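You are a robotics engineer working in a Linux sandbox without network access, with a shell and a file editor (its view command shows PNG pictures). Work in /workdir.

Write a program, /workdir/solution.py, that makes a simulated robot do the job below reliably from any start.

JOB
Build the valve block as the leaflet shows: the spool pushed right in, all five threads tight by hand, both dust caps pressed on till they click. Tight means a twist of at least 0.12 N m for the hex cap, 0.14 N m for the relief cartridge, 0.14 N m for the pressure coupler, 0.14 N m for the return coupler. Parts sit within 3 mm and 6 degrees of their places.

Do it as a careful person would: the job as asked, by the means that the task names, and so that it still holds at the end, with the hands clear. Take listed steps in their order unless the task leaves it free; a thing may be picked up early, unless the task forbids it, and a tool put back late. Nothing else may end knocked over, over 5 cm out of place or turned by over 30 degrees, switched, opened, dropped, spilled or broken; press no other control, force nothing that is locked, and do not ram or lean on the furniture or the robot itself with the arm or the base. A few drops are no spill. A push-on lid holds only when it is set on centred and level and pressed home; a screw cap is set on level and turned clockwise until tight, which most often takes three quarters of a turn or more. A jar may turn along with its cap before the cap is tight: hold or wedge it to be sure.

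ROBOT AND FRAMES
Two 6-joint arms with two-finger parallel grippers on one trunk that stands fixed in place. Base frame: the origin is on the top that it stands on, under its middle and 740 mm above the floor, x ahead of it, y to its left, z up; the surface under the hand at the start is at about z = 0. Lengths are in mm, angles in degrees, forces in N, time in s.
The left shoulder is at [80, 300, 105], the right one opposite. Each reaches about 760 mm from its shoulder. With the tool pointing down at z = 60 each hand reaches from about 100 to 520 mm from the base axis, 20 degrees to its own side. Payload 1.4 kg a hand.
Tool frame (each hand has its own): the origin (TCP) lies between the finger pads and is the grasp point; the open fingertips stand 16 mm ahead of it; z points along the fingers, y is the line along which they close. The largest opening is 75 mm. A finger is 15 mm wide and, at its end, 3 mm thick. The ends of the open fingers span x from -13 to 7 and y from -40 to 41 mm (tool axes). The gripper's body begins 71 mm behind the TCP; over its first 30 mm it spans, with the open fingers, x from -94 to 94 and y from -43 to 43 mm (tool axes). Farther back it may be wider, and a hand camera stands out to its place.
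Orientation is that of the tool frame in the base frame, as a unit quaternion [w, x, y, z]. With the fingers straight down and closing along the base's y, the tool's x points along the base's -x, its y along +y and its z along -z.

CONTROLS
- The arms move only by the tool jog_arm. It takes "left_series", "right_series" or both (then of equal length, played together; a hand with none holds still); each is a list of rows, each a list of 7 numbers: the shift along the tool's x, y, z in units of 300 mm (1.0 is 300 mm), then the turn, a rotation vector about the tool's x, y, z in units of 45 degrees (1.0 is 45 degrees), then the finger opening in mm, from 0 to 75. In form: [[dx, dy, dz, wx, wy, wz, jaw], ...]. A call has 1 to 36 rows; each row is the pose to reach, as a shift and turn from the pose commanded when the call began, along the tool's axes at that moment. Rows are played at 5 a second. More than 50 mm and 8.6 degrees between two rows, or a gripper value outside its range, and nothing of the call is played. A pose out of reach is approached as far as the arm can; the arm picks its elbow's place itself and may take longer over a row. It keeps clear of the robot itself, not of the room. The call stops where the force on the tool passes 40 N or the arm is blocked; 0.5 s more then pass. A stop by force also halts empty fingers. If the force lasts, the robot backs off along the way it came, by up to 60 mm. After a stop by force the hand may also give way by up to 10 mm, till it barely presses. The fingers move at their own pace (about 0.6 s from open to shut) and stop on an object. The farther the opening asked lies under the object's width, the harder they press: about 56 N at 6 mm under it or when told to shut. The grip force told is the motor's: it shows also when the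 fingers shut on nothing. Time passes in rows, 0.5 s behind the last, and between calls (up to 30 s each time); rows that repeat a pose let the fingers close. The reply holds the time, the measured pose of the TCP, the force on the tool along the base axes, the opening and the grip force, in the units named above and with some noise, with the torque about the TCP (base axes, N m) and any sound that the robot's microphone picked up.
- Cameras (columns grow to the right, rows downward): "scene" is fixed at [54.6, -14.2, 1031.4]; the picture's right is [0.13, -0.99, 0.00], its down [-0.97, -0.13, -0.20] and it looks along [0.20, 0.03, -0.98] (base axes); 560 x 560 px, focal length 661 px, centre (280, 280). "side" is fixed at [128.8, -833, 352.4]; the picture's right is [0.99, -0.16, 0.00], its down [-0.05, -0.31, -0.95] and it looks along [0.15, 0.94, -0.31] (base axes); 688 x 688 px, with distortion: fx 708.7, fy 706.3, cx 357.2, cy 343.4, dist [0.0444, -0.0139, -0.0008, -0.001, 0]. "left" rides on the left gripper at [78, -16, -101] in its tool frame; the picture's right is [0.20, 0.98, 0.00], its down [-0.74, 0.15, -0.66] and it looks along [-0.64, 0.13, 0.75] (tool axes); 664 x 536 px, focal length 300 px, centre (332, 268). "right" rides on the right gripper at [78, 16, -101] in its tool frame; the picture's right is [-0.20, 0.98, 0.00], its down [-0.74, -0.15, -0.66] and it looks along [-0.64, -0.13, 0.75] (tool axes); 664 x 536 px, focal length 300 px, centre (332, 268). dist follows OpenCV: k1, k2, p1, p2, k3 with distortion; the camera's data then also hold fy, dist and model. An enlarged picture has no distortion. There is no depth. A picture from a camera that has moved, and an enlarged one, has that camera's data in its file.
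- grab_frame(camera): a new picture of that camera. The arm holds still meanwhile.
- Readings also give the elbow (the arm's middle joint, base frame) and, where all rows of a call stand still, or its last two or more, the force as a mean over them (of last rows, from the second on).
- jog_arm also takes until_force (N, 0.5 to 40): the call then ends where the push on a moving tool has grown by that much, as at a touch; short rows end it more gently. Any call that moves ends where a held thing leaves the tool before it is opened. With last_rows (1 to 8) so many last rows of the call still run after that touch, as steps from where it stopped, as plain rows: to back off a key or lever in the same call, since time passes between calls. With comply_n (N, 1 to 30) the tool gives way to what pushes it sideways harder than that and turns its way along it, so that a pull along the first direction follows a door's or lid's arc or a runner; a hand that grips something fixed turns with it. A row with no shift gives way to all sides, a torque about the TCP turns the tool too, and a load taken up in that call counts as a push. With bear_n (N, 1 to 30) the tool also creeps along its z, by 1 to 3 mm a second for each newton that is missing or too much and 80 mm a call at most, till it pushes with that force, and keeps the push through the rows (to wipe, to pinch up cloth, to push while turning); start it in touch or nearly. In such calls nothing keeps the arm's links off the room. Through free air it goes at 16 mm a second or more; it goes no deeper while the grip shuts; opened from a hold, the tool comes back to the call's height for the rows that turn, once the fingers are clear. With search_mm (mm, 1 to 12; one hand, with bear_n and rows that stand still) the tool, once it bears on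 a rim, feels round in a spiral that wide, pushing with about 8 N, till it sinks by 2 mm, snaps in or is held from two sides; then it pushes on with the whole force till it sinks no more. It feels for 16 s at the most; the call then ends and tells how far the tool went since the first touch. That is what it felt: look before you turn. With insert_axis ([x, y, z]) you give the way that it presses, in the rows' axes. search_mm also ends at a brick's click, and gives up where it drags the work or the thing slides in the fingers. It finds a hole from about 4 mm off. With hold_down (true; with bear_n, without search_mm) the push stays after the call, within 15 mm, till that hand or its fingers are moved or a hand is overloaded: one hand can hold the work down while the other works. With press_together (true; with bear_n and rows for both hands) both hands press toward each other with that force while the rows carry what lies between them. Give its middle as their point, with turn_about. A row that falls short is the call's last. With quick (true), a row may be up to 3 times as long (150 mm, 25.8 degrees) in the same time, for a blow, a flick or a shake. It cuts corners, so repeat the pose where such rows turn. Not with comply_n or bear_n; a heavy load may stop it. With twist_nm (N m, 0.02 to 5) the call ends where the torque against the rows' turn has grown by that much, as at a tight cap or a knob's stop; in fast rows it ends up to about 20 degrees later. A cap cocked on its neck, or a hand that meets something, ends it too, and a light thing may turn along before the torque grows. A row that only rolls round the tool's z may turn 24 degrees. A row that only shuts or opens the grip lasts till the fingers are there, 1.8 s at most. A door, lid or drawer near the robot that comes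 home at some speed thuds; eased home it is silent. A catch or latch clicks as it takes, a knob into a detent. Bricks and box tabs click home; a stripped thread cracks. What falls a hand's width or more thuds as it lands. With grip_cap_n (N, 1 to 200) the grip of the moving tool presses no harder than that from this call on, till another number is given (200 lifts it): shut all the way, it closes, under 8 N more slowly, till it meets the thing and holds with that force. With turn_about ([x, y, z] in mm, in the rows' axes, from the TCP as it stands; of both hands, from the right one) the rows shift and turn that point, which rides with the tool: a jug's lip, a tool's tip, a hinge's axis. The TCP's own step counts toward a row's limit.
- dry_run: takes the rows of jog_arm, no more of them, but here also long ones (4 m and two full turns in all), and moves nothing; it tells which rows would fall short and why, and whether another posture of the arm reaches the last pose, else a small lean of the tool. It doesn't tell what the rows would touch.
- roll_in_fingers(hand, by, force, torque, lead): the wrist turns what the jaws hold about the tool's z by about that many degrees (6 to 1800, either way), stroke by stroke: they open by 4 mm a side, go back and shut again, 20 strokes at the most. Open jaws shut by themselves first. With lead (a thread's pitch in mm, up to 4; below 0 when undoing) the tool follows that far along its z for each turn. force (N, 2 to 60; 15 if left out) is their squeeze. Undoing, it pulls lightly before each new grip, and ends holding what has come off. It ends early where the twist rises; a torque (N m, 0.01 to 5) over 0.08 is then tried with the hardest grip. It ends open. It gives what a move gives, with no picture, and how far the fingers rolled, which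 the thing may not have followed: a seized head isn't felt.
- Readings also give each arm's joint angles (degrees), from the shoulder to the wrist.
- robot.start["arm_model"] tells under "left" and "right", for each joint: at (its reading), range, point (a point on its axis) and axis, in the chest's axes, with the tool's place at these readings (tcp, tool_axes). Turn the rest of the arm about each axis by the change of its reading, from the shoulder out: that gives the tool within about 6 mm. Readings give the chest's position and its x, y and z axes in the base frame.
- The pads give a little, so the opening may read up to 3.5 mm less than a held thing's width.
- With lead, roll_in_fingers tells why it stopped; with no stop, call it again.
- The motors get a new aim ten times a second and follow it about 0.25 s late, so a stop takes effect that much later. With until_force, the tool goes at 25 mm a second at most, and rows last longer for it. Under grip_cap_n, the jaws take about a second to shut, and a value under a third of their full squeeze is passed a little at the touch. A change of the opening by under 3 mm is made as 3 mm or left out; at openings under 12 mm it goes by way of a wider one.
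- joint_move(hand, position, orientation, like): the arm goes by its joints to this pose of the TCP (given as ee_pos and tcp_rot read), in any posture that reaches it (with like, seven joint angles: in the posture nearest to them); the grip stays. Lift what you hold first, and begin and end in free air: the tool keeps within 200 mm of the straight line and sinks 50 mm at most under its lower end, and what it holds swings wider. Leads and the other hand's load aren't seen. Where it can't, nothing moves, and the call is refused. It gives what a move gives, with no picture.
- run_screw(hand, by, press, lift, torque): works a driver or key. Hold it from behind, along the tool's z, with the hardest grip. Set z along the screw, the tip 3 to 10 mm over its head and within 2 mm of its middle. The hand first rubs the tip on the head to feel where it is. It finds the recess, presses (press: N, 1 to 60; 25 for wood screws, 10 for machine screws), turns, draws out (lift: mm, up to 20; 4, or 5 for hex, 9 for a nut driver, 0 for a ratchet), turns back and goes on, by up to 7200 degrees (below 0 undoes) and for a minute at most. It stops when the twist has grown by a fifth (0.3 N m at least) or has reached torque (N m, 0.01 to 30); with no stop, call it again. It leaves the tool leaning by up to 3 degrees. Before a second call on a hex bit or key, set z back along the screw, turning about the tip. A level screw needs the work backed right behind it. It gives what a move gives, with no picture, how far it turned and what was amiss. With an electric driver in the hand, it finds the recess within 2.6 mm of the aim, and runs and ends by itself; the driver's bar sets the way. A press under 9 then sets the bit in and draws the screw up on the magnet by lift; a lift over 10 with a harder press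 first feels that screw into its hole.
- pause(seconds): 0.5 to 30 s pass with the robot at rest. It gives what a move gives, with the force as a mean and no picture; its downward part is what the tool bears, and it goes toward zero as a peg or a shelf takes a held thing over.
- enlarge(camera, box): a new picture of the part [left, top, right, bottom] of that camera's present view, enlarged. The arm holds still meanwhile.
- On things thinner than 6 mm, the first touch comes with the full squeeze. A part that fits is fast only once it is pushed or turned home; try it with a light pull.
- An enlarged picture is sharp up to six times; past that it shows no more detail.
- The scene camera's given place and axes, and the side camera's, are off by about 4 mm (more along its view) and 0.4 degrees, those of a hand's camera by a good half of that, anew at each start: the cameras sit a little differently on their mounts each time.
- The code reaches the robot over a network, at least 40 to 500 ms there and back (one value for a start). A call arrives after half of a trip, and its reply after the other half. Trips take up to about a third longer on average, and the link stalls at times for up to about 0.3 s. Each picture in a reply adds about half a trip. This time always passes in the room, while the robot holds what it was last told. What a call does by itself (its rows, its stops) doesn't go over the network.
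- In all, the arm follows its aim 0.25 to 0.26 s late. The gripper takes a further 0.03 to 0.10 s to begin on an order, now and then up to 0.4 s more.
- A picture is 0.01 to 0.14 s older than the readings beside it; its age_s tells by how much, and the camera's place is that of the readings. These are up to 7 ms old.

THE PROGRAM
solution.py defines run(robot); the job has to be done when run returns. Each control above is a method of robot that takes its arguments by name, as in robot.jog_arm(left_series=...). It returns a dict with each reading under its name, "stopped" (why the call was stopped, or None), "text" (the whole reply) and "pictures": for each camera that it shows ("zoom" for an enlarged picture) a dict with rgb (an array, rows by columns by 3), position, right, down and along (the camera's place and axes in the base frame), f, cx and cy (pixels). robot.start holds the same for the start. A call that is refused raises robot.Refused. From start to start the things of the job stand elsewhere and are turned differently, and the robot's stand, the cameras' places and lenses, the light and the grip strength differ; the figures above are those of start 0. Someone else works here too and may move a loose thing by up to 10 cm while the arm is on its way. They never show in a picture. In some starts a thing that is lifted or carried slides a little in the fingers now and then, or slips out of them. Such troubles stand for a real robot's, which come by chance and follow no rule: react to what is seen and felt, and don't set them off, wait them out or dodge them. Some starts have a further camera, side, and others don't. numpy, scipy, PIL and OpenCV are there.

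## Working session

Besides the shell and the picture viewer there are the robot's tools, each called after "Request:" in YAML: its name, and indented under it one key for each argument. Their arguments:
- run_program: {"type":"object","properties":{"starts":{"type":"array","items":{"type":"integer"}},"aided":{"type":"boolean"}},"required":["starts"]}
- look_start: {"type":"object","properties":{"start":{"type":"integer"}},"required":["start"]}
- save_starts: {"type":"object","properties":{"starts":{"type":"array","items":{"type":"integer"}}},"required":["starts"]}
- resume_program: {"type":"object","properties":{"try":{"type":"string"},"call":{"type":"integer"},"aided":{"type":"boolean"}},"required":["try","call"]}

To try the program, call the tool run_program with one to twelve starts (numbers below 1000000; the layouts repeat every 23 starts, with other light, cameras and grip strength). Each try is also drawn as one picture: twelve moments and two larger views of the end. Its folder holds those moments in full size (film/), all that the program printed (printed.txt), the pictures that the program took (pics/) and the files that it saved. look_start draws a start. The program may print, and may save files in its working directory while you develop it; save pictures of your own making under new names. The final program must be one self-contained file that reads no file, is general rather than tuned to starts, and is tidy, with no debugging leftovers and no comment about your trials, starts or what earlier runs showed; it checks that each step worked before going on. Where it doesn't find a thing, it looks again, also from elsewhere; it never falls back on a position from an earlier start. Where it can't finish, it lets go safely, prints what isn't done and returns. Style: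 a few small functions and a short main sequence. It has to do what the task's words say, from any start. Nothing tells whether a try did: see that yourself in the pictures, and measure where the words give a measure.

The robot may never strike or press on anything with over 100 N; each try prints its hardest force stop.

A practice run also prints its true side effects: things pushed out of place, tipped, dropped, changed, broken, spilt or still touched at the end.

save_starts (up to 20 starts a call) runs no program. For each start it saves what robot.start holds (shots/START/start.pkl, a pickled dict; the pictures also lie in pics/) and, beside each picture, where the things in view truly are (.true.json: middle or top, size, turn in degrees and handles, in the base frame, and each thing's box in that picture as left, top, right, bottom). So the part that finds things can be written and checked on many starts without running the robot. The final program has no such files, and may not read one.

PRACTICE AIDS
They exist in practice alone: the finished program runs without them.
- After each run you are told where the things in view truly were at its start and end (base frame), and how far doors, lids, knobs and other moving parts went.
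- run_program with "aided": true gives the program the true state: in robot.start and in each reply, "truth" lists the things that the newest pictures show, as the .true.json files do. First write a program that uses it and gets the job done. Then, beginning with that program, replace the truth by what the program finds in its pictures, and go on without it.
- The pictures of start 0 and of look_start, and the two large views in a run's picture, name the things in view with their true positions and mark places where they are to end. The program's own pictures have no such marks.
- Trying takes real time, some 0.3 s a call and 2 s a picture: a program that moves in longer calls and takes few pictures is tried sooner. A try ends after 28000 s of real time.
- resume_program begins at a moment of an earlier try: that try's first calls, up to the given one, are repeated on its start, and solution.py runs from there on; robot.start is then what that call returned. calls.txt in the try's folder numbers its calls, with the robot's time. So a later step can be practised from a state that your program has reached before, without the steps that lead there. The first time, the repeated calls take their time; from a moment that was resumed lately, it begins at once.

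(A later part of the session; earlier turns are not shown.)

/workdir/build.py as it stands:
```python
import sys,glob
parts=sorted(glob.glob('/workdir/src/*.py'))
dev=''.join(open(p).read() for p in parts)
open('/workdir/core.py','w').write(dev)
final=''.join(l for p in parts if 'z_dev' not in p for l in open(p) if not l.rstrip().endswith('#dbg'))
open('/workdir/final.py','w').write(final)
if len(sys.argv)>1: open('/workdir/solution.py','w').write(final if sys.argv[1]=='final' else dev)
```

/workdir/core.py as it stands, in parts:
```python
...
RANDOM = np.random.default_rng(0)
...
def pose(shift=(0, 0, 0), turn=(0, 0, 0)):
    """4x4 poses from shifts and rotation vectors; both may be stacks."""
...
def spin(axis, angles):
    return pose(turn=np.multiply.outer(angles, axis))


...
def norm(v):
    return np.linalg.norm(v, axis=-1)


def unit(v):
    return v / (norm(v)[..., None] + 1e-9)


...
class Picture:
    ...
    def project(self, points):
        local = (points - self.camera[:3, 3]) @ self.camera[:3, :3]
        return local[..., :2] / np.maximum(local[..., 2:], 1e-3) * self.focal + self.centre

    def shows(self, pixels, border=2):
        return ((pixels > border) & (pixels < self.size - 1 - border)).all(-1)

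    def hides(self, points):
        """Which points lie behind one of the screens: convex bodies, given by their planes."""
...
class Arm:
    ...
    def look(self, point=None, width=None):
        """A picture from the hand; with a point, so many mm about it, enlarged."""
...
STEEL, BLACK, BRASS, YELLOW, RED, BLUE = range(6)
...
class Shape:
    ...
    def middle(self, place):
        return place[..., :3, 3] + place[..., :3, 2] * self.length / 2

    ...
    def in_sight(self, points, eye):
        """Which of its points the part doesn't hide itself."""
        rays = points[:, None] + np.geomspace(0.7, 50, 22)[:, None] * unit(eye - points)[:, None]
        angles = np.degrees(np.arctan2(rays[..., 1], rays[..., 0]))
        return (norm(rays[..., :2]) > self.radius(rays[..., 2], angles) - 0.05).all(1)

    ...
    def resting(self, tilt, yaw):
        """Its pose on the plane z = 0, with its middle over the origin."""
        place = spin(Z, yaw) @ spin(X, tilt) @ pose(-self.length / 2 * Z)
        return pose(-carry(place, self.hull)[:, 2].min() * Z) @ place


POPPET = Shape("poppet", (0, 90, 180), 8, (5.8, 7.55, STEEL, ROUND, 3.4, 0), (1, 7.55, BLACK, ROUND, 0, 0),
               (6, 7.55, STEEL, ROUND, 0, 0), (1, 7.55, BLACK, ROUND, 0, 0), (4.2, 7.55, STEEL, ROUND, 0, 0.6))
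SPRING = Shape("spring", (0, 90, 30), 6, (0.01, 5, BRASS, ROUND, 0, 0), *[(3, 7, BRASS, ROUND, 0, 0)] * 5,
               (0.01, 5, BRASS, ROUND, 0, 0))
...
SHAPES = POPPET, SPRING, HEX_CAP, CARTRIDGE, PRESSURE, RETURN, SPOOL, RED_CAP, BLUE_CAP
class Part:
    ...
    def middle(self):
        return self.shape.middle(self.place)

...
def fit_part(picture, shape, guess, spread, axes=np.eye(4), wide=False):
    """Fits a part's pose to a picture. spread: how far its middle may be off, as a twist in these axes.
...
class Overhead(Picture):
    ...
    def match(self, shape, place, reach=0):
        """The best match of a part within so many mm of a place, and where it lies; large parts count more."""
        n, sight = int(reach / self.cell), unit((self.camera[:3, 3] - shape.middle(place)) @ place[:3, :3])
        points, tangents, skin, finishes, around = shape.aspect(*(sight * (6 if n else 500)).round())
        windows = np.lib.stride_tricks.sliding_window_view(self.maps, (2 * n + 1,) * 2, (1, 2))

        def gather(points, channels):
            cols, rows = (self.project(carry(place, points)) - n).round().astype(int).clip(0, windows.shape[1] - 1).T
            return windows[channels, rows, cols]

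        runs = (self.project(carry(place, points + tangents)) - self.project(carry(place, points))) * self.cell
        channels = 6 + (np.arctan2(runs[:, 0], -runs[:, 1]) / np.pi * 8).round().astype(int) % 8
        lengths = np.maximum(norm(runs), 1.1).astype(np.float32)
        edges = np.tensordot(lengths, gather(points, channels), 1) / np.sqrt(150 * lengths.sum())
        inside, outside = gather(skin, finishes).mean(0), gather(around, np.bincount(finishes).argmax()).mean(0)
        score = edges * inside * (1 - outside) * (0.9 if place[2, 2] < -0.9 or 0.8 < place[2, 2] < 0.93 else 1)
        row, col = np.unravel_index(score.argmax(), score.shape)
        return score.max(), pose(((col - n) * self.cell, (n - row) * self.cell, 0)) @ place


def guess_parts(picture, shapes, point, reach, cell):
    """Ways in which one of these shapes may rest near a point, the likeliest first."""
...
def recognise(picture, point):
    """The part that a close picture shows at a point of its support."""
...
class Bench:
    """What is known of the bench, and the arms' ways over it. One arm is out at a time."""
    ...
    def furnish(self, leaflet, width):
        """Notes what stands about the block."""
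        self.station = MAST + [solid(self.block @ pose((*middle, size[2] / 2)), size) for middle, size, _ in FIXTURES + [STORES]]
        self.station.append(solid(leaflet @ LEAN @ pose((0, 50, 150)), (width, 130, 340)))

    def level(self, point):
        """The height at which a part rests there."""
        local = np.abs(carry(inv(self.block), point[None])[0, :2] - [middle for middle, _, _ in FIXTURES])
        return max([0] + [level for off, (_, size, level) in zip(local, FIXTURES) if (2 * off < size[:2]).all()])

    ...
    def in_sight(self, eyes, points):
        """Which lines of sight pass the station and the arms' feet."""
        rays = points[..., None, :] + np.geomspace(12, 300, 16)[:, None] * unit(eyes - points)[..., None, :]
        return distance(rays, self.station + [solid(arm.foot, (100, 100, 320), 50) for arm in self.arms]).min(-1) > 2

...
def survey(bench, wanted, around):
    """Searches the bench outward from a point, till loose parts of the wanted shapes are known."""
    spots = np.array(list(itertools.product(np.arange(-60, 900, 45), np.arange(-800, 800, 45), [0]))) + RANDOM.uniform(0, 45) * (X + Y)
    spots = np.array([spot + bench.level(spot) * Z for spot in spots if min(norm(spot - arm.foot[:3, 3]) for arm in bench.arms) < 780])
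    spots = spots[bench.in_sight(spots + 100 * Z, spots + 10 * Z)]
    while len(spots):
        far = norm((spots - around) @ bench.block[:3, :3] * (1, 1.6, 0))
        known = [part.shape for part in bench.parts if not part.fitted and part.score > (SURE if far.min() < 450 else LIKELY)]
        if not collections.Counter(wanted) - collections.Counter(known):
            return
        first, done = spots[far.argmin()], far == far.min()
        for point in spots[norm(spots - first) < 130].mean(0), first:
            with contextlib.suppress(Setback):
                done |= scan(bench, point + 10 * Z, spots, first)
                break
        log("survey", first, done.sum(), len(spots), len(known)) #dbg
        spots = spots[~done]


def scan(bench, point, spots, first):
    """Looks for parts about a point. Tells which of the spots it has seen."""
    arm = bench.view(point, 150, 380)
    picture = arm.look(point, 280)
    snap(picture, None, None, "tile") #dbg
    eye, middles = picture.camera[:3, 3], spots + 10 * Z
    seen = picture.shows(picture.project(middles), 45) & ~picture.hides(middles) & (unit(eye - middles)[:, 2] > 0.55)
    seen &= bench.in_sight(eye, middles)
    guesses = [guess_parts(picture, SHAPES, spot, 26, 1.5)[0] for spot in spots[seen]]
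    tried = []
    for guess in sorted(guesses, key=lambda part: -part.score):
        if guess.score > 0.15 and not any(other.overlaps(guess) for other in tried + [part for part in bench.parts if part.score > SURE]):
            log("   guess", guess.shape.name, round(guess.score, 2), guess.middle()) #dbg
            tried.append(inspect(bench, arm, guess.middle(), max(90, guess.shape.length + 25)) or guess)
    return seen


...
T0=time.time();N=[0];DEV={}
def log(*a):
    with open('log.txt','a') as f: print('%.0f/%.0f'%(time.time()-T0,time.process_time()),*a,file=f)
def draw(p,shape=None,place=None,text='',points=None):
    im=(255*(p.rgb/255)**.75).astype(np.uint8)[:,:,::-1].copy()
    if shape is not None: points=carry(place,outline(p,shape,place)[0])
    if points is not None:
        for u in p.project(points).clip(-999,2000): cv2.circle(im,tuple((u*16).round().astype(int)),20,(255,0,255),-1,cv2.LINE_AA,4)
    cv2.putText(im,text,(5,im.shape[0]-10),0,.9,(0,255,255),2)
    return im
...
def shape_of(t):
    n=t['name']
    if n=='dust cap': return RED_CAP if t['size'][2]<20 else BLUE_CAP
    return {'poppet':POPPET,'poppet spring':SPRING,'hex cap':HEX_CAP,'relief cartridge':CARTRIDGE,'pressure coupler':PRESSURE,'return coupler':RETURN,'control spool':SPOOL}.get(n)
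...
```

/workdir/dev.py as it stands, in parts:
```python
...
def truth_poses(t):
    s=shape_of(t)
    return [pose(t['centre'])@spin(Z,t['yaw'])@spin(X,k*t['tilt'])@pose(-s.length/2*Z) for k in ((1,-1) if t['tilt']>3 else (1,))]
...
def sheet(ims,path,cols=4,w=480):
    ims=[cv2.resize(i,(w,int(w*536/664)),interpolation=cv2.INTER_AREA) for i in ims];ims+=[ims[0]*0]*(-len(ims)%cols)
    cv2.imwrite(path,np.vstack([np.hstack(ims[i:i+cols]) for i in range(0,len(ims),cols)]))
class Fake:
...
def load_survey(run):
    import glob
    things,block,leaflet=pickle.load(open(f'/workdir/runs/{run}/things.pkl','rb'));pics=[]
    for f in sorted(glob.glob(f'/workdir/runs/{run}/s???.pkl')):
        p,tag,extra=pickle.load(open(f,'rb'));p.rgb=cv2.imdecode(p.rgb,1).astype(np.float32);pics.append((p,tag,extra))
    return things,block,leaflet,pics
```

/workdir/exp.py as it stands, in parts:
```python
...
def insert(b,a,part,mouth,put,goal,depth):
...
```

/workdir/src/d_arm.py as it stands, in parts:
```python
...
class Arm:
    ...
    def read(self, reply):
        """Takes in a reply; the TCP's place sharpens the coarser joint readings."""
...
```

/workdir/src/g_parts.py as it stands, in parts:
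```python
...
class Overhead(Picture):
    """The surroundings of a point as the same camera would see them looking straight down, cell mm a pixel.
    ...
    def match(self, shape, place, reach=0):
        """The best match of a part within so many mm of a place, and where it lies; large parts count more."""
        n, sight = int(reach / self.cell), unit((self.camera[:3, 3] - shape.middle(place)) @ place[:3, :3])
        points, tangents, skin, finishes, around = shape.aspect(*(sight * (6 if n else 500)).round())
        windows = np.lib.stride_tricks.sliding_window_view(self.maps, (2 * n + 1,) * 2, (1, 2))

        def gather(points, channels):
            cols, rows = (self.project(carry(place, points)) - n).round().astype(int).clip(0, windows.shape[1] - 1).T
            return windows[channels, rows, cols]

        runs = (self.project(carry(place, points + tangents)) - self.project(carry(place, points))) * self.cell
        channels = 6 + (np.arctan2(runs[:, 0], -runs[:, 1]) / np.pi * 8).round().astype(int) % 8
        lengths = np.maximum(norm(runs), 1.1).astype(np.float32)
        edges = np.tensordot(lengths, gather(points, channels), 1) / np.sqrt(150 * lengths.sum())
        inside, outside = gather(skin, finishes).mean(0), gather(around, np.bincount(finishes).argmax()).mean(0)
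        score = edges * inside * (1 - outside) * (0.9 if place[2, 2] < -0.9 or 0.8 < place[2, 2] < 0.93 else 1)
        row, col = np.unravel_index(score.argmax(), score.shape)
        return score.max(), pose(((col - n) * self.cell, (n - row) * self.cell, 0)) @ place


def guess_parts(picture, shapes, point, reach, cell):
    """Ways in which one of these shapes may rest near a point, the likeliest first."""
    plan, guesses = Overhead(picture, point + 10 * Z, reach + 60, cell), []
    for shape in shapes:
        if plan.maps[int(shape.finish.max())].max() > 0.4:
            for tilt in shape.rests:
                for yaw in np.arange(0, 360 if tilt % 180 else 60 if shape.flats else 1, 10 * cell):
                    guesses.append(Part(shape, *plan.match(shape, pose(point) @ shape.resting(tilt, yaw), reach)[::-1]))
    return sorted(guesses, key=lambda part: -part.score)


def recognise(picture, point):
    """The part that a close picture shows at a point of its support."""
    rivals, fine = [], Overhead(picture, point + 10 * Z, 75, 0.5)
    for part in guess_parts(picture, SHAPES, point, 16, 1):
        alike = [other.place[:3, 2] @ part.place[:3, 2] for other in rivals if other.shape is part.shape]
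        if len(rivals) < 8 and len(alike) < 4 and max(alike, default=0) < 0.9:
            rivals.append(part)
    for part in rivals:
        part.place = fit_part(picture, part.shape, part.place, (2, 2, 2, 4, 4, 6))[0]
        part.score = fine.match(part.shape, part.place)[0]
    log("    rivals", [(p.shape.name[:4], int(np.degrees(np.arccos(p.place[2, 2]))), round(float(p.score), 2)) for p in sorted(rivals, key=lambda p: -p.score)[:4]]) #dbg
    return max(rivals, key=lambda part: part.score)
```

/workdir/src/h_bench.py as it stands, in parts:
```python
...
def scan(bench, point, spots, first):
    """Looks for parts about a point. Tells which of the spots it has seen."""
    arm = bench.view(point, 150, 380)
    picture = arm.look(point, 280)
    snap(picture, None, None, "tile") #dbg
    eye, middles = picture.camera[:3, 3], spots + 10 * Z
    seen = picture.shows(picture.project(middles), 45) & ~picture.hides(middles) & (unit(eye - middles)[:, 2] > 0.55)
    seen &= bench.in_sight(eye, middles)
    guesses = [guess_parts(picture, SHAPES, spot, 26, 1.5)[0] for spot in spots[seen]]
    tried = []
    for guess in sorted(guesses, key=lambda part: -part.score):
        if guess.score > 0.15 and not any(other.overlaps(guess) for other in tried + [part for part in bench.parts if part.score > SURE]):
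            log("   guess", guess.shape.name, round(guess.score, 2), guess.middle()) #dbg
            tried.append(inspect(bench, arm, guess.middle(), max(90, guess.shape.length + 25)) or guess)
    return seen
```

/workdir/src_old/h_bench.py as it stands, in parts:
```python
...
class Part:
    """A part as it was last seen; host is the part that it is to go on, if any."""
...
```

```bash
cd /workdir && wc -l src/*.py && cat > tmp/x3.py <<'E'
import sys,glob,os; sys.path.insert(0,'/workdir')
from core import *
from dev import Fake,load_survey
os.chdir('/workdir/tmp')
for run in sys.argv[1:]:
    things,block,leaflet,pics=load_survey('013_start'+run);b=Bench(Fake(int(run)));b.block=block;b.furnish(leaflet,460)
    spots = np.array(list(itertools.product(np.arange(-60, 900, 45), np.arange(-800, 800, 45), [0]))) + RANDOM.uniform(0, 45) * (X + Y)
    spots = np.array([spot + b.level(spot) * Z for spot in spots if min(norm(spot - arm.foot[:3, 3]) for arm in b.arms) < 780])
    spots = spots[b.in_sight(spots + 100 * Z, spots + 10 * Z)];P=[t for t in things if shape_of(t)];C=np.array([t['centre'] for t in P]);best=np.zeros(len(P));false=[];t0=time.time();n=0
    for picture,tag,point in pics:
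        if tag!='tile': continue
        eye, middles = picture.camera[:3, 3], spots + 10 * Z
        seen = picture.shows(picture.project(middles), 45) & ~picture.hides(middles) & (unit(eye - middles)[:, 2] > 0.55)
        seen &= b.in_sight(eye, middles);n+=seen.sum()
        for spot in spots[seen]:
            g=guess_parts(picture, SHAPES, spot, 26, 1.5)[0];d=norm(C-g.middle());k=d.argmin()
            if d[k]<14: best[k]=max(best[k],g.score)
            elif d[k]>shape_of(P[k]).length/2+10: false.append((round(float(g.score),2),g.shape.name[:3]))
        spots=spots[~seen]
    print(run,n,round(time.time()-t0),[(t['name'][:3],round(float(s),2)) for t,s in zip(P,best)],'\n   false',sorted(false)[::-1][:10],resource.getrusage(resource.RUSAGE_SELF).ru_maxrss//1024)
E
(OMP_NUM_THREADS=1 python3 tmp/x3.py 3 4 10 > tmp/a.txt 2>&1 & OMP_NUM_THREADS=1 python3 tmp/x3.py 16 20 21 > tmp/b.txt 2>&1; wait; cat tmp/a.txt tmp/b.txt)
```

```text
   91 src/a_geometry.py
   14 src/a_things.py
   70 src/b_picture.py
   75 src/c_kinematics.py
  196 src/d_arm.py
  124 src/e_shapes.py
  103 src/f_block.py
  138 src/g_parts.py
  235 src/h_bench.py
  107 src/i_plan.py
  299 src/j_job.py
   41 src/z_dev.py
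 1493 total
Traceback (most recent call last):
  File "/workdir/tmp/x3.py", line 16, in <module>
    g=guess_parts(picture, SHAPES, spot, 26, 1.5)[0];d=norm(C-g.middle());k=d.argmin()
      ~~~~~~~~~~~~~~~~~~~~~~~~~~~~~~~~~~~~~~~~~~~^^^
IndexError: list index out of range
Traceback (most recent call last):
  File "/workdir/tmp/x3.py", line 16, in <module>
    g=guess_parts(picture, SHAPES, spot, 26, 1.5)[0];d=norm(C-g.middle());k=d.argmin()
      ~~~~~~~~~~~~~~~~~~~~~~~~~~~~~~~~~~~~~~~~~~~^^^
IndexError: list index out of range
```

```bash
cd /workdir && python3 - <<'E'
def sub(path,a,b):
    s=open(path).read();assert s.count(a)==1,(path,a,s.count(a));open(path,'w').write(s.replace(a,b))
sub('src/h_bench.py','guesses = [guess_parts(picture, SHAPES, spot, 26, 1.5)[0] for spot in spots[seen]]','guesses = [guess for spot in spots[seen] for guess in guess_parts(picture, spot, 26, 1.5)[:1]]')
sub('src/g_parts.py','''def guess_parts(picture, shapes, point, reach, cell):
    """Ways in which one of these shapes may rest near a point, the likeliest first."""
    plan, guesses = Overhead(picture, point + 10 * Z, reach + 60, cell), []
    for shape in shapes:
        if plan.maps[int(shape.finish.max())].max() > 0.4:
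''','''def guess_parts(picture, point, reach, cell):
    """Ways in which a part may rest near a point, the likeliest first."""
    plan, guesses = Overhead(picture, point + 10 * Z, reach + 60, cell), []
    for shape in SHAPES:
        rim = int((60 - shape.length / 2) / cell)
        if plan.maps[int(shape.finish.max()), rim:-rim, rim:-rim].max() > 0.4:
''')
sub('src/g_parts.py','guess_parts(picture, SHAPES, point, 16, 1)','guess_parts(picture, point, 16, 1)')
sub('src/g_parts.py','return max(rivals, key=lambda part: part.score)','return max(rivals, key=lambda part: part.score, default=Part(POPPET, pose(point), 0))')
sub('tmp/x3.py','g=guess_parts(picture, SHAPES, spot, 26, 1.5)[0];','g=guess_parts(picture, spot, 26, 1.5)\n            if not g: continue\n            g=g[0];')
E
python3 build.py dev; (OMP_NUM_THREADS=1 python3 tmp/x3.py 3 4 10 > tmp/a.txt 2>&1 & OMP_NUM_THREADS=1 python3 tmp/x3.py 16 20 21 > tmp/b.txt 2>&1; wait; cat tmp/a.txt tmp/b.txt)
```

```text
3 258 36 [('pop', 0.24), ('pop', 0.41), ('pop', 0.25), ('pop', 0.4), ('con', 0.0), ('hex', 0.45), ('hex', 0.44), ('rel', 0.54), ('pre', 0.28), ('ret', 0.64), ('dus', 0.77), ('dus', 0.67)] 
   false [(0.27, 'hex'), (0.24, 'blu'), (0.23, 'hex'), (0.2, 'hex'), (0.19, 'hex'), (0.18, 'hex'), (0.17, 'hex'), (0.16, 'pop'), (0.16, 'hex'), (0.16, 'hex')] 271
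4 196 26 [('pop', 0.18), ('pop', 0.54), ('pop', 0.33), ('pop', 0.47), ('con', 0.4), ('hex', 0.42), ('hex', 0.31), ('rel', 0.36), ('pre', 0.27), ('ret', 0.58), ('dus', 0.78), ('dus', 0.72)] 
   false [(0.27, 'hex'), (0.27, 'hex'), (0.22, 'hex'), (0.21, 'hex'), (0.19, 'spo'), (0.19, 'hex'), (0.18, 'hex'), (0.17, 'rel'), (0.17, 'hex'), (0.17, 'blu')] 329
10 192 25 [('pop', 0.26), ('pop', 0.34), ('pop', 0.33), ('pop', 0.49), ('con', 0.0), ('hex', 0.64), ('hex', 0.48), ('rel', 0.19), ('pre', 0.15), ('ret', 0.16), ('dus', 0.0), ('dus', 0.75)] 
   false [(0.19, 'hex'), (0.16, 'spo'), (0.16, 'spo'), (0.16, 'spo'), (0.16, 'hex'), (0.16, 'hex'), (0.15, 'hex'), (0.15, 'hex'), (0.15, 'blu'), (0.15, 'blu')] 329
16 249 36 [('pop', 0.3), ('pop', 0.41), ('pop', 0.25), ('pop', 0.44), ('con', 0.0), ('hex', 0.47), ('hex', 0.47), ('rel', 0.3), ('pre', 0.2), ('ret', 0.62), ('dus', 0.87), ('dus', 0.1)] 
   false [(0.47, 'hex'), (0.4, 'hex'), (0.31, 'blu'), (0.26, 'hex'), (0.25, 'hex'), (0.21, 'blu'), (0.19, 'hex'), (0.19, 'hex'), (0.18, 'pre'), (0.18, 'pop')] 262
20 234 31 [('pop', 0.34), ('pop', 0.38), ('pop', 0.18), ('pop', 0.5), ('con', 0.41), ('hex', 0.47), ('hex', 0.5), ('rel', 0.38), ('pre', 0.35), ('ret', 0.58), ('dus', 0.0), ('dus', 0.58)] 
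   false [(0.31, 'hex'), (0.26, 'hex'), (0.25, 'hex'), (0.25, 'hex'), (0.24, 'hex'), (0.22, 'hex'), (0.21, 'hex'), (0.21, 'hex'), (0.21, 'hex'), (0.21, 'hex')] 339
21 195 24 [('pop', 0.28), ('pop', 0.51), ('pop', 0.39), ('pop', 0.43), ('con', 0.0), ('hex', 0.4), ('hex', 0.57), ('rel', 0.35), ('pre', 0.42), ('ret', 0.69), ('dus', 0.77), ('dus', 0.0)] 
   false [(0.36, 'hex'), (0.24, 'hex'), (0.23, 'pre'), (0.22, 'pop'), (0.22, 'hex'), (0.21, 'pop'), (0.21, 'pop'), (0.2, 'pre'), (0.2, 'pop'), (0.2, 'hex')] 339
```

```bash
cd /workdir && cat > tmp/x4.py <<'E'
import sys,glob,os; sys.path.insert(0,'/workdir')
from core import *
from dev import Fake,load_survey,sheet
os.chdir('/workdir/tmp');ims=[]
for run,ks in (('3',[4]),('10',[4,7,8,9,10]),('16',[4,8,11]),('20',[10]),('21',[4,11])):
    things,block,leaflet,pics=load_survey('013_start'+run);P=[t for t in things if shape_of(t)]
    for k in ks:
        c=np.array(P[k]['centre'],float);ok=[(np.abs(p.project(c)-p.size/2).max(),p) for p,tag,_ in pics if tag=='tile' and p.shows(p.project(c),10) and not p.hides(c[None])[0]]
        if not ok: print(run,k,'unseen');continue
        p=min(ok,key=lambda o:o[0])[1];b=Bench(Fake(int(run)));b.block=block
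        g=guess_parts(p,c*(X+Y)+b.level(c)*Z,26,1.5);print(run,P[k]['name'],p.project(c),unit(p.camera[:3,3]-c)[2].round(2),[(x.shape.name[:4],round(float(x.score),2),round(norm(x.middle()-c))) for x in g[:4]])
        im=draw(p,g[0].shape,g[0].place,run+' '+P[k]['name']) if g else draw(p);u=p.project(c);ims.append(cv2.warpAffine(im,np.array([[2,0,332-2*u[0]],[0,2,268-2*u[1]]]),(664,536)))
sheet(ims,'o.png',4,400)
E
rm -f tmp/o.png; python3 tmp/x4.py
```

```text
3 control spool [189.25 460.59] 1.0 [('popp', 0.2, 12), ('pres', 0.18, 20), ('spoo', 0.17, 2), ('pres', 0.16, 20)]
10 control spool [ 60.94 290.6 ] 0.74 [('blue', 0.25, 24), ('blue', 0.23, 27), ('blue', 0.23, 27), ('blue', 0.22, 28)]
10 relief cartridge [290.49 299.43] 0.78 [('reli', 0.37, 0), ('reli', 0.33, 2), ('reli', 0.25, 4), ('pres', 0.25, 2)]
10 pressure coupler [162.52 343.69] 0.99 [('pres', 0.16, 2), ('pres', 0.16, 3), ('popp', 0.16, 9), ('pres', 0.14, 10)]
10 return coupler [ 33.64 301.52] 0.93 [('retu', 0.38, 3), ('retu', 0.25, 4), ('spri', 0.25, 13), ('spri', 0.24, 22)]
10 10 unseen
16 control spool [398.69 426.38] 0.79 [('spoo', 0.5, 2), ('blue', 0.27, 23), ('blue', 0.25, 31), ('blue', 0.25, 23)]
16 pressure coupler [139.54 350.45] 0.74 [('pres', 0.18, 2), ('popp', 0.18, 9), ('popp', 0.17, 9), ('popp', 0.17, 8)]
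16 dust cap [297.26 189.94] 1.0 [('blue', 0.69, 2), ('blue', 0.36, 6), ('blue', 0.34, 5), ('blue', 0.34, 6)]
20 dust cap [457.43 106.72] 0.93 [('red ', 0.44, 3), ('red ', 0.36, 5), ('red ', 0.31, 3), ('red ', 0.31, 4)]
21 control spool [ 64.42 330.99] 0.88 [('spoo', 0.34, 2), ('blue', 0.24, 17), ('blue', 0.24, 21), ('blue', 0.23, 23)]
21 11 unseen
```

View /workdir/tmp/o.png

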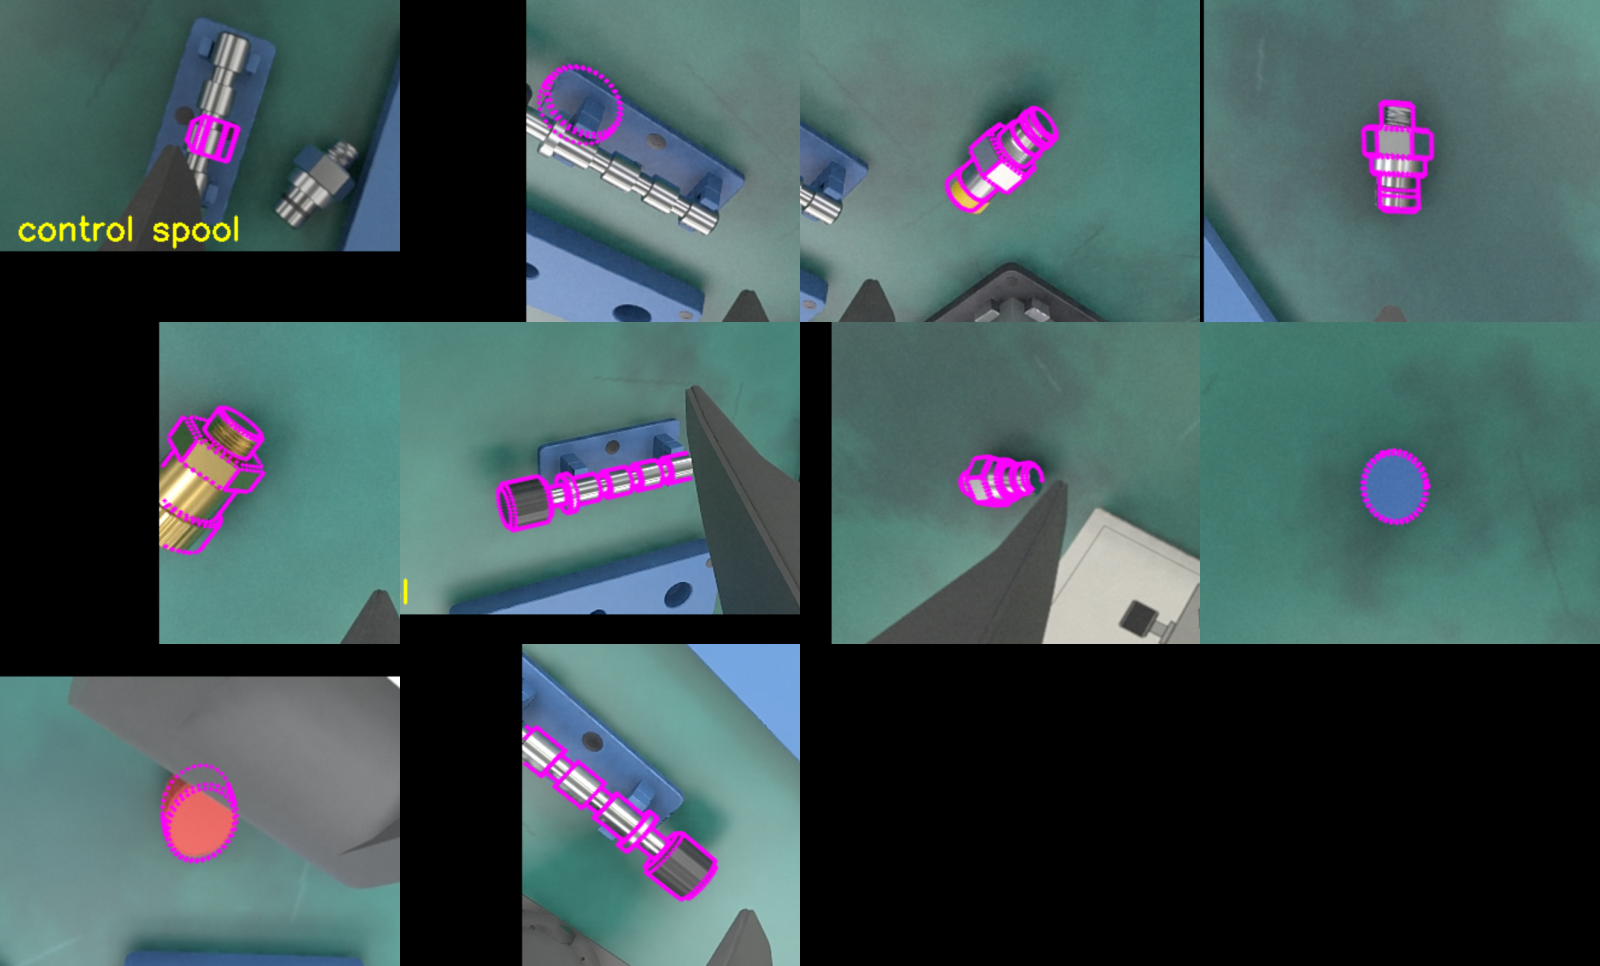

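```bash
cd /workdir && cat > tmp/x5.py <<'E'
import sys,glob,os; sys.path.insert(0,'/workdir')
src=open('/workdir/core.py').read()
src=src.replace("score = edges * inside * (1 - outside) *","score = edges * inside * (1 - (SOFT if finishes.max() <= YELLOW and np.bincount(finishes).argmax() <= BLACK else 1) * outside) *").replace('def log(*a):','def log(*a):\n    return')
import types;core=types.ModuleType('core');sys.modules['core']=core;exec(src,core.__dict__)
from core import *
from dev import Fake,load_survey,truth_poses
core.SOFT=float(sys.argv[1]);T=[];F=[];W=[]
for run in sorted(glob.glob('/workdir/runs/014_*')):
    things,block,leaflet,pics=load_survey(run[14:]);b=Bench(Fake(0));b.block=block
    for k,(p,i,c) in enumerate(pics):
        t=things[i];s=shape_of(t);part=recognise(p,c*(X+Y)+b.level(c)*Z+RANDOM.uniform(-4,4,3)*(X+Y));tag=(round(float(part.score),2),part.shape.name[:4],run[-2:],k)
        if s is None: F.append(tag);continue
        f=part.place;ax=(max(abs(g[:3,2]@f[:3,2]) for g in truth_poses(t)) if t['tilt']>80 else np.cos(np.arccos(f[2,2])-np.radians(t['tilt'])))
        if s is SPRING and t['tilt']<5: ax=abs(f[2,2])
        (T if part.shape is s and ax>.97 and norm(part.middle()-c)<6 else W).append(tag+((s.name[:4],round(norm(part.middle()-c)),round(float(ax),2)) if part.shape is not s or ax<=.97 or norm(part.middle()-c)>=6 else ()))
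print(sys.argv[1],len(T),'low',sorted(T)[:10],'\n false',sorted(F)[::-1][:8],'\n wrong',W)
E
time (OMP_NUM_THREADS=1 python3 tmp/x5.py 1 > tmp/a.txt 2>&1 & OMP_NUM_THREADS=1 python3 tmp/x5.py 0.6 > tmp/b.txt 2>&1; wait; cat tmp/a.txt tmp/b.txt)
```

```text
1 125 low [(0.2, 'pres', '56', 20), (0.22, 'pres', '56', 21), (0.23, 'popp', '50', 5), (0.28, 'pres', '66', 21), (0.31, 'popp', '66', 3), (0.31, 'pres', '66', 22), (0.31, 'spri', '50', 2), (0.31, 'spri', '50', 6), (0.31, 'spri', '66', 1), (0.32, 'pres', '64', 18)] 
 false [(0.52, 'spri', '67', 25), (0.16, 'popp', '67', 16), (0.16, 'hex ', '56', 24), (0.13, 'pres', '64', 6), (0.13, 'pres', '56', 15), (0.13, 'pres', '49', 12), (0.13, 'hex ', '64', 23), (0.13, 'hex ', '49', 24)] 
 wrong [(0.22, 'popp', '56', 0, 'popp', 3, 0.02), (0.25, 'popp', '56', 1, 'popp', 4, 0.05), (0.19, 'spri', '67', 3, 'spri', 21, 0.0)]
0.6 125 low [(0.28, 'pres', '56', 20), (0.29, 'popp', '50', 5), (0.3, 'pres', '66', 21), (0.31, 'pres', '56', 21), (0.31, 'spri', '50', 2), (0.31, 'spri', '50', 6), (0.31, 'spri', '66', 1), (0.32, 'popp', '66', 3), (0.33, 'pres', '67', 23), (0.33, 'spri', '49', 17)] 
 false [(0.52, 'spri', '67', 25), (0.23, 'popp', '67', 16), (0.23, 'popp', '64', 6), (0.22, 'popp', '56', 15), (0.21, 'popp', '49', 12), (0.21, 'hex ', '56', 24), (0.2, 'popp', '66', 16), (0.2, 'popp', '50', 19)] 
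 wrong [(0.23, 'popp', '56', 0, 'popp', 3, 0.02), (0.26, 'popp', '56', 1, 'popp', 4, 0.05), (0.19, 'spri', '67', 3, 'spri', 21, 0.0)]
real	2m36.938s
user	4m57.035s
sys	0m10.023s
```

```bash
cd /workdir && python3 - <<'E'
def sub(path,a,b):
    s=open(path).read();assert s.count(a)==1,(path,a,s.count(a));open(path,'w').write(s.replace(a,b))
sub('src/g_parts.py','score = edges * inside * (1 - outside) * (0.9 if place[2, 2] < -0.9 or 0.8 < place[2, 2] < 0.93 else 1)','''unusual = place[2, 2] < -0.9 or 0.8 < place[2, 2] < 0.93
        score = edges * inside * (1 - outside * (1 if shape.length < 30 else 0.5)) * (0.9 if unusual else 1)''')
sub('src/h_bench.py','''    seen = picture.shows(picture.project(middles), 45) & ~picture.hides(middles) & (unit(eye - middles)[:, 2] > 0.55)
    seen &= bench.in_sight(eye, middles)
''','''    seen = bench.in_sight(eye, middles) & (unit(eye - middles)[:, 2] > 0.55)
    for near in middles + 32 * spin(Z, np.arange(0, 360, 45))[:, None, :3, 0]:
        seen &= picture.shows(picture.project(near)) & ~picture.hides(near)
''')
sub('src/h_bench.py','picture = arm.look(point, 280)','picture = arm.look(point, 320)')
sub('src/h_bench.py','def scan(bench, point, spots, first):','def scan(bench, point, spots):')
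sub('src/h_bench.py','spots, first)\n','spots)\n')
E
python3 build.py dev; cat > tmp/x6.py <<'E'
import sys,glob,os; sys.path.insert(0,'/workdir')
from core import *
import core
from dev import Fake,load_survey,sheet,truth_poses
core.log=lambda *a:print(*a)
ims=[]
for run,k in (('56',0),('56',1),('50',5),('67',3)):
    things,block,leaflet,pics=load_survey('014_start'+run);b=Bench(Fake(0));b.block=block;p,i,c=pics[k];t=things[i];s=shape_of(t)
    part=recognise(p,c*(X+Y));f,met=fit_part(p,s,pose(part.middle()*(X+Y))@s.resting(0,0),(2,2,2,4,4,6),wide=True);print(t['tilt'],met,Overhead(p,c,75,.5).match(s,f)[0],unit(p.camera[:3,3]-c))
    u=p.project(c)
    for sh,pl in ((None,None),(part.shape,part.place),(s,f)):
        ims.append(cv2.warpAffine(draw(p,sh,pl),np.array([[2.5,0,332-2.5*u[0]],[0,2.5,268-2.5*u[1]]]),(664,536),flags=cv2.INTER_CUBIC))
sheet(ims,'tmp/o.png',3,330)
E
rm -f tmp/o.png; python3 tmp/x6.py
```

```text
    rivals [('popp', 92, 0.23), ('popp', 90, 0.22), ('popp', 0, 0.19), ('popp', 178, 0.15)]
90 0.4781779379250198 0.10479173 [-0.06  0.03  1.  ]
    rivals [('popp', 91, 0.23), ('popp', 178, 0.23), ('popp', 89, 0.23), ('popp', 1, 0.19)]
90 0.34624231638759506 0.1437224 [-0.09 -0.16  0.98]
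    rivals [('popp', 2, 0.2), ('popp', 177, 0.16), ('pres', 90, 0.15), ('popp', 90, 0.13)]
0 0.9275403933593749 0.23974249 [-0.11  0.07  0.99]
    rivals [('spri', 89, 0.18), ('spri', 1, 0.16), ('pres', 90, 0.16), ('spri', 90, 0.15)]
0 0.232529318989725 0.041597255 [-0.07  0.04  1.  ]
```

View /workdir/tmp/o.png

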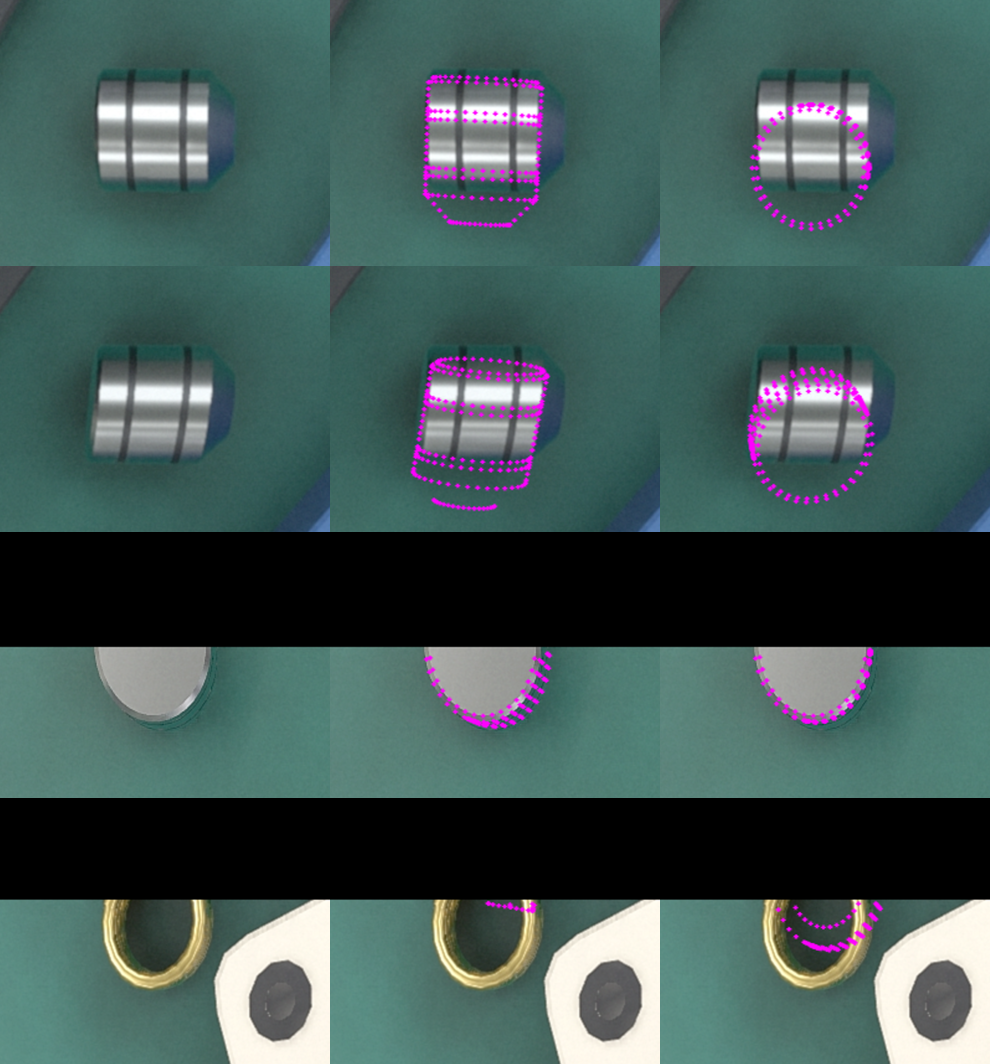

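```bash
cd /workdir && python3 - <<'E'
def sub(path,a,b):
    s=open(path).read();assert s.count(a)==1,(path,a,s.count(a));open(path,'w').write(s.replace(a,b))
sub('src/g_parts.py','''        inside, outside = gather(skin, finishes).mean(0), gather(around, np.bincount(finishes).argmax()).mean(0)
''','''        rarity = 1 / (np.bincount(finishes)[finishes] + np.float32(15))
        inside = np.tensordot((rarity / rarity.sum()).astype(np.float32), gather(skin, finishes), 1)
        outside = gather(around, np.bincount(finishes).argmax()).mean(0)
''')
sub('src/g_parts.py','len(rivals) < 8 and len(alike) < 4','len(rivals) < 9 and len(alike) < 6')
E
python3 build.py dev; sed -i 's/^src=src.replace("score = .*outside) \*")\.replace/src=src.replace/' tmp/x5.py; sed -i "s/for run in sorted(glob.glob('\/workdir\/runs\/014_\*')):/for run in sorted(glob.glob('\/workdir\/runs\/014_*'))[int(sys.argv[1])::2]:/" tmp/x5.py; sed -i 's/        t=things\[i\];s=shape_of(t);part/        if not p.shows(p.project(c),80): continue\n        t=things[i];s=shape_of(t);part/' tmp/x5.py; time (OMP_NUM_THREADS=1 python3 tmp/x5.py 0 > tmp/a.txt 2>&1 & OMP_NUM_THREADS=1 python3 tmp/x5.py 1 > tmp/b.txt 2>&1; wait; cat tmp/a.txt tmp/b.txt); python3 tmp/x6.py | head -4
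```

```text
0 62 low [(0.21, 'popp', '56', 0), (0.24, 'popp', '56', 1), (0.3, 'popp', '66', 3), (0.3, 'pres', '56', 21), (0.32, 'spri', '66', 1), (0.33, 'popp', '66', 4), (0.33, 'pres', '56', 20), (0.33, 'spri', '49', 17), (0.34, 'pres', '66', 22), (0.34, 'spri', '49', 16)] 
 false [(0.19, 'pres', '49', 24), (0.17, 'pres', '66', 17), (0.16, 'hex ', '56', 24), (0.15, 'pres', '56', 16), (0.15, 'pres', '56', 15), (0.14, 'spoo', '49', 13), (0.14, 'pres', '66', 18), (0.14, 'pres', '49', 12)] 
 wrong [(0.27, 'popp', '49', 14, 'popp', 1, -1.0)]
1 62 low [(0.25, 'popp', '50', 1), (0.3, 'popp', '64', 8), (0.3, 'popp', '67', 5), (0.3, 'spri', '50', 2), (0.3, 'spri', '50', 6), (0.32, 'popp', '67', 1), (0.32, 'spri', '64', 9), (0.34, 'pres', '67', 23), (0.35, 'popp', '64', 11), (0.36, 'pres', '67', 22)] 
 false [(0.55, 'spri', '67', 25), (0.21, 'pres', '67', 17), (0.17, 'pres', '64', 23), (0.16, 'pres', '64', 22), (0.15, 'pres', '50', 20), (0.13, 'pres', '67', 16), (0.13, 'pres', '64', 6), (0.11, 'hex ', '50', 26)] 
 wrong []
    rivals [('popp', 90, 0.24), ('popp', 90, 0.22), ('popp', 92, 0.19), ('popp', 0, 0.18)]
90 0.3771066082147113 0.13348466 [-0.06  0.03  1.  ]
    rivals [('popp', 90, 0.25), ('popp', 179, 0.24), ('popp', 91, 0.22), ('popp', 89, 0.19)]
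90 0.3667583756989509 0.20538647 [-0.09 -0.16  0.98]
real	1m28.071s
user	2m37.578s
sys	0m6.682s
```

```bash
cd /workdir && sed -i 's/(0.9 if unusual else 1)/(0.8 if unusual else 1)/' src/g_parts.py && python3 build.py dev
```

```text
(no output)
```

Request:
run_program:
  starts: [0,1]
  aided: true

```text
start 0: the program ran to its end; ended at 1970 s after 895 calls; force stops 0; side effects: none; picture: runs/015_start0/film.png
truly, at the start (base frame, mm): poppet middle [389.0, 129.0, 9.0], turned -5.0 degrees; poppet spring middle [403.0, 54.0, 8.0], turned 37.0 degrees; poppet middle [198.0, -43.0, 9.0], turned -176.0 degrees; poppet spring middle [195.0, 34.0, 7.0], turned 87.0 degrees; control spool middle [225.0, -218.0, 23.0], turned 180.0 degrees; hex cap middle [325.0, 252.0, 18.0], turned -90.0 degrees; hex cap middle [380.0, 198.0, 10.0], turned 44.0 degrees; relief cartridge middle [140.0, 18.0, 13.0], turned 26.0 degrees; pressure coupler middle [280.0, -345.0, 12.0], turned 114.0 degrees; return coupler middle [409.0, -194.0, 14.0], turned -2.0 degrees; dust cap middle [174.0, 306.0, 9.0], turned 26.0 degrees; dust cap middle [222.0, 357.0, 11.0], turned 74.0 degrees; valve block middle [275.0, 30.0, 34.0], turned -90.0 degrees; leaflet middle [597.0, 7.0, 133.0], turned -72.0 degrees; seal box middle [703.0, 445.0, 30.0], turned -100.0 degrees; carton middle [695.0, -480.0, 55.0], turned -89.0 degrees
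truly, at the end (base frame, mm): poppet middle [247.0, 82.0, 27.0], turned 16.0 degrees; poppet spring middle [247.0, 82.0, 44.0], turned 81.0 degrees; poppet middle [247.0, 32.0, 27.0], turned 174.0 degrees; poppet spring middle [195.0, 34.0, 7.0], turned 87.0 degrees; control spool middle [275.0, -28.0, 38.0], turned 180.0 degrees; hex cap middle [247.0, 32.0, 62.0], turned -110.0 degrees; hex cap middle [247.0, 82.0, 62.0], turned 50.0 degrees; relief cartridge middle [247.0, -20.0, 69.0], turned 79.0 degrees; pressure coupler middle [304.0, 60.0, 72.0], turned 107.0 degrees; return coupler middle [304.0, 0.0, 77.0], turned -150.0 degrees; dust cap middle [304.0, 60.0, 88.0], turned -74.0 degrees; dust cap middle [304.0, 0.0, 105.0], turned 52.0 degrees
spring at CV2: neither hand can take the spring to its place

start 1: the program ran to its end; ended at 403 s after 174 calls; force stops 0; side effects: none; picture: runs/015_start1/film.png
truly, at the start (base frame, mm): poppet middle [139.0, -38.0, 9.0], turned 157.0 degrees; poppet spring middle [406.0, 174.0, 8.0], turned -120.0 degrees; poppet middle [138.0, -124.0, 9.0], turned -49.0 degrees; poppet spring middle [181.0, 1.0, 8.0], turned -114.0 degrees; control spool middle [225.0, -218.0, 23.0], turned 180.0 degrees; hex cap middle [394.0, 304.0, 10.0], turned 140.0 degrees; hex cap middle [383.0, 58.0, 10.0], turned -27.0 degrees; relief cartridge middle [376.0, -343.0, 13.0], turned 173.0 degrees; pressure coupler middle [379.0, -12.0, 12.0], turned 165.0 degrees; return coupler middle [394.0, -116.0, 14.0], turned -156.0 degrees; dust cap middle [147.0, 377.0, 9.0], turned -38.0 degrees; dust cap middle [398.0, 238.0, 11.0], turned -40.0 degrees; valve block middle [275.0, 30.0, 34.0], turned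 -90.0 degrees; leaflet middle [577.0, -21.0, 133.0], turned -98.0 degrees; seal box middle [703.0, 445.0, 30.0], turned -100.0 degrees; carton middle [695.0, -480.0, 55.0], turned -89.0 degrees
truly, at the end (base frame, mm): poppet middle [139.0, -38.0, 9.0], turned 157.0 degrees; poppet spring middle [406.0, 174.0, 8.0], turned -120.0 degrees; poppet middle [138.0, -124.0, 9.0], turned -49.0 degrees; poppet spring middle [181.0, 1.0, 8.0], turned -114.0 degrees; control spool middle [225.0, -218.0, 23.0], turned 180.0 degrees; hex cap middle [394.0, 304.0, 10.0], turned 140.0 degrees; hex cap middle [383.0, 58.0, 10.0], turned -27.0 degrees; relief cartridge middle [376.0, -343.0, 13.0], turned 173.0 degrees; pressure coupler middle [379.0, -12.0, 12.0], turned 165.0 degrees; return coupler middle [394.0, -116.0, 14.0], turned -156.0 degrees; dust cap middle [147.0, 377.0, 9.0], turned -38.0 degrees; dust cap middle [398.0, 238.0, 11.0], turned -40.0 degrees; valve block middle [275.0, 30.0, 34.0], turned -90.0 degrees
Giving up: row 9 steps farther than a row can; nothing moved. Not done: poppet at CV1, poppet at CV2, spring at CV1, spring at CV2, hex cap at CV1, hex cap at CV2, relief cartridge at RV, spool at the side bore, pressure coupler at P, return coupler at T, red dust cap at P, blue dust cap at T.
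```

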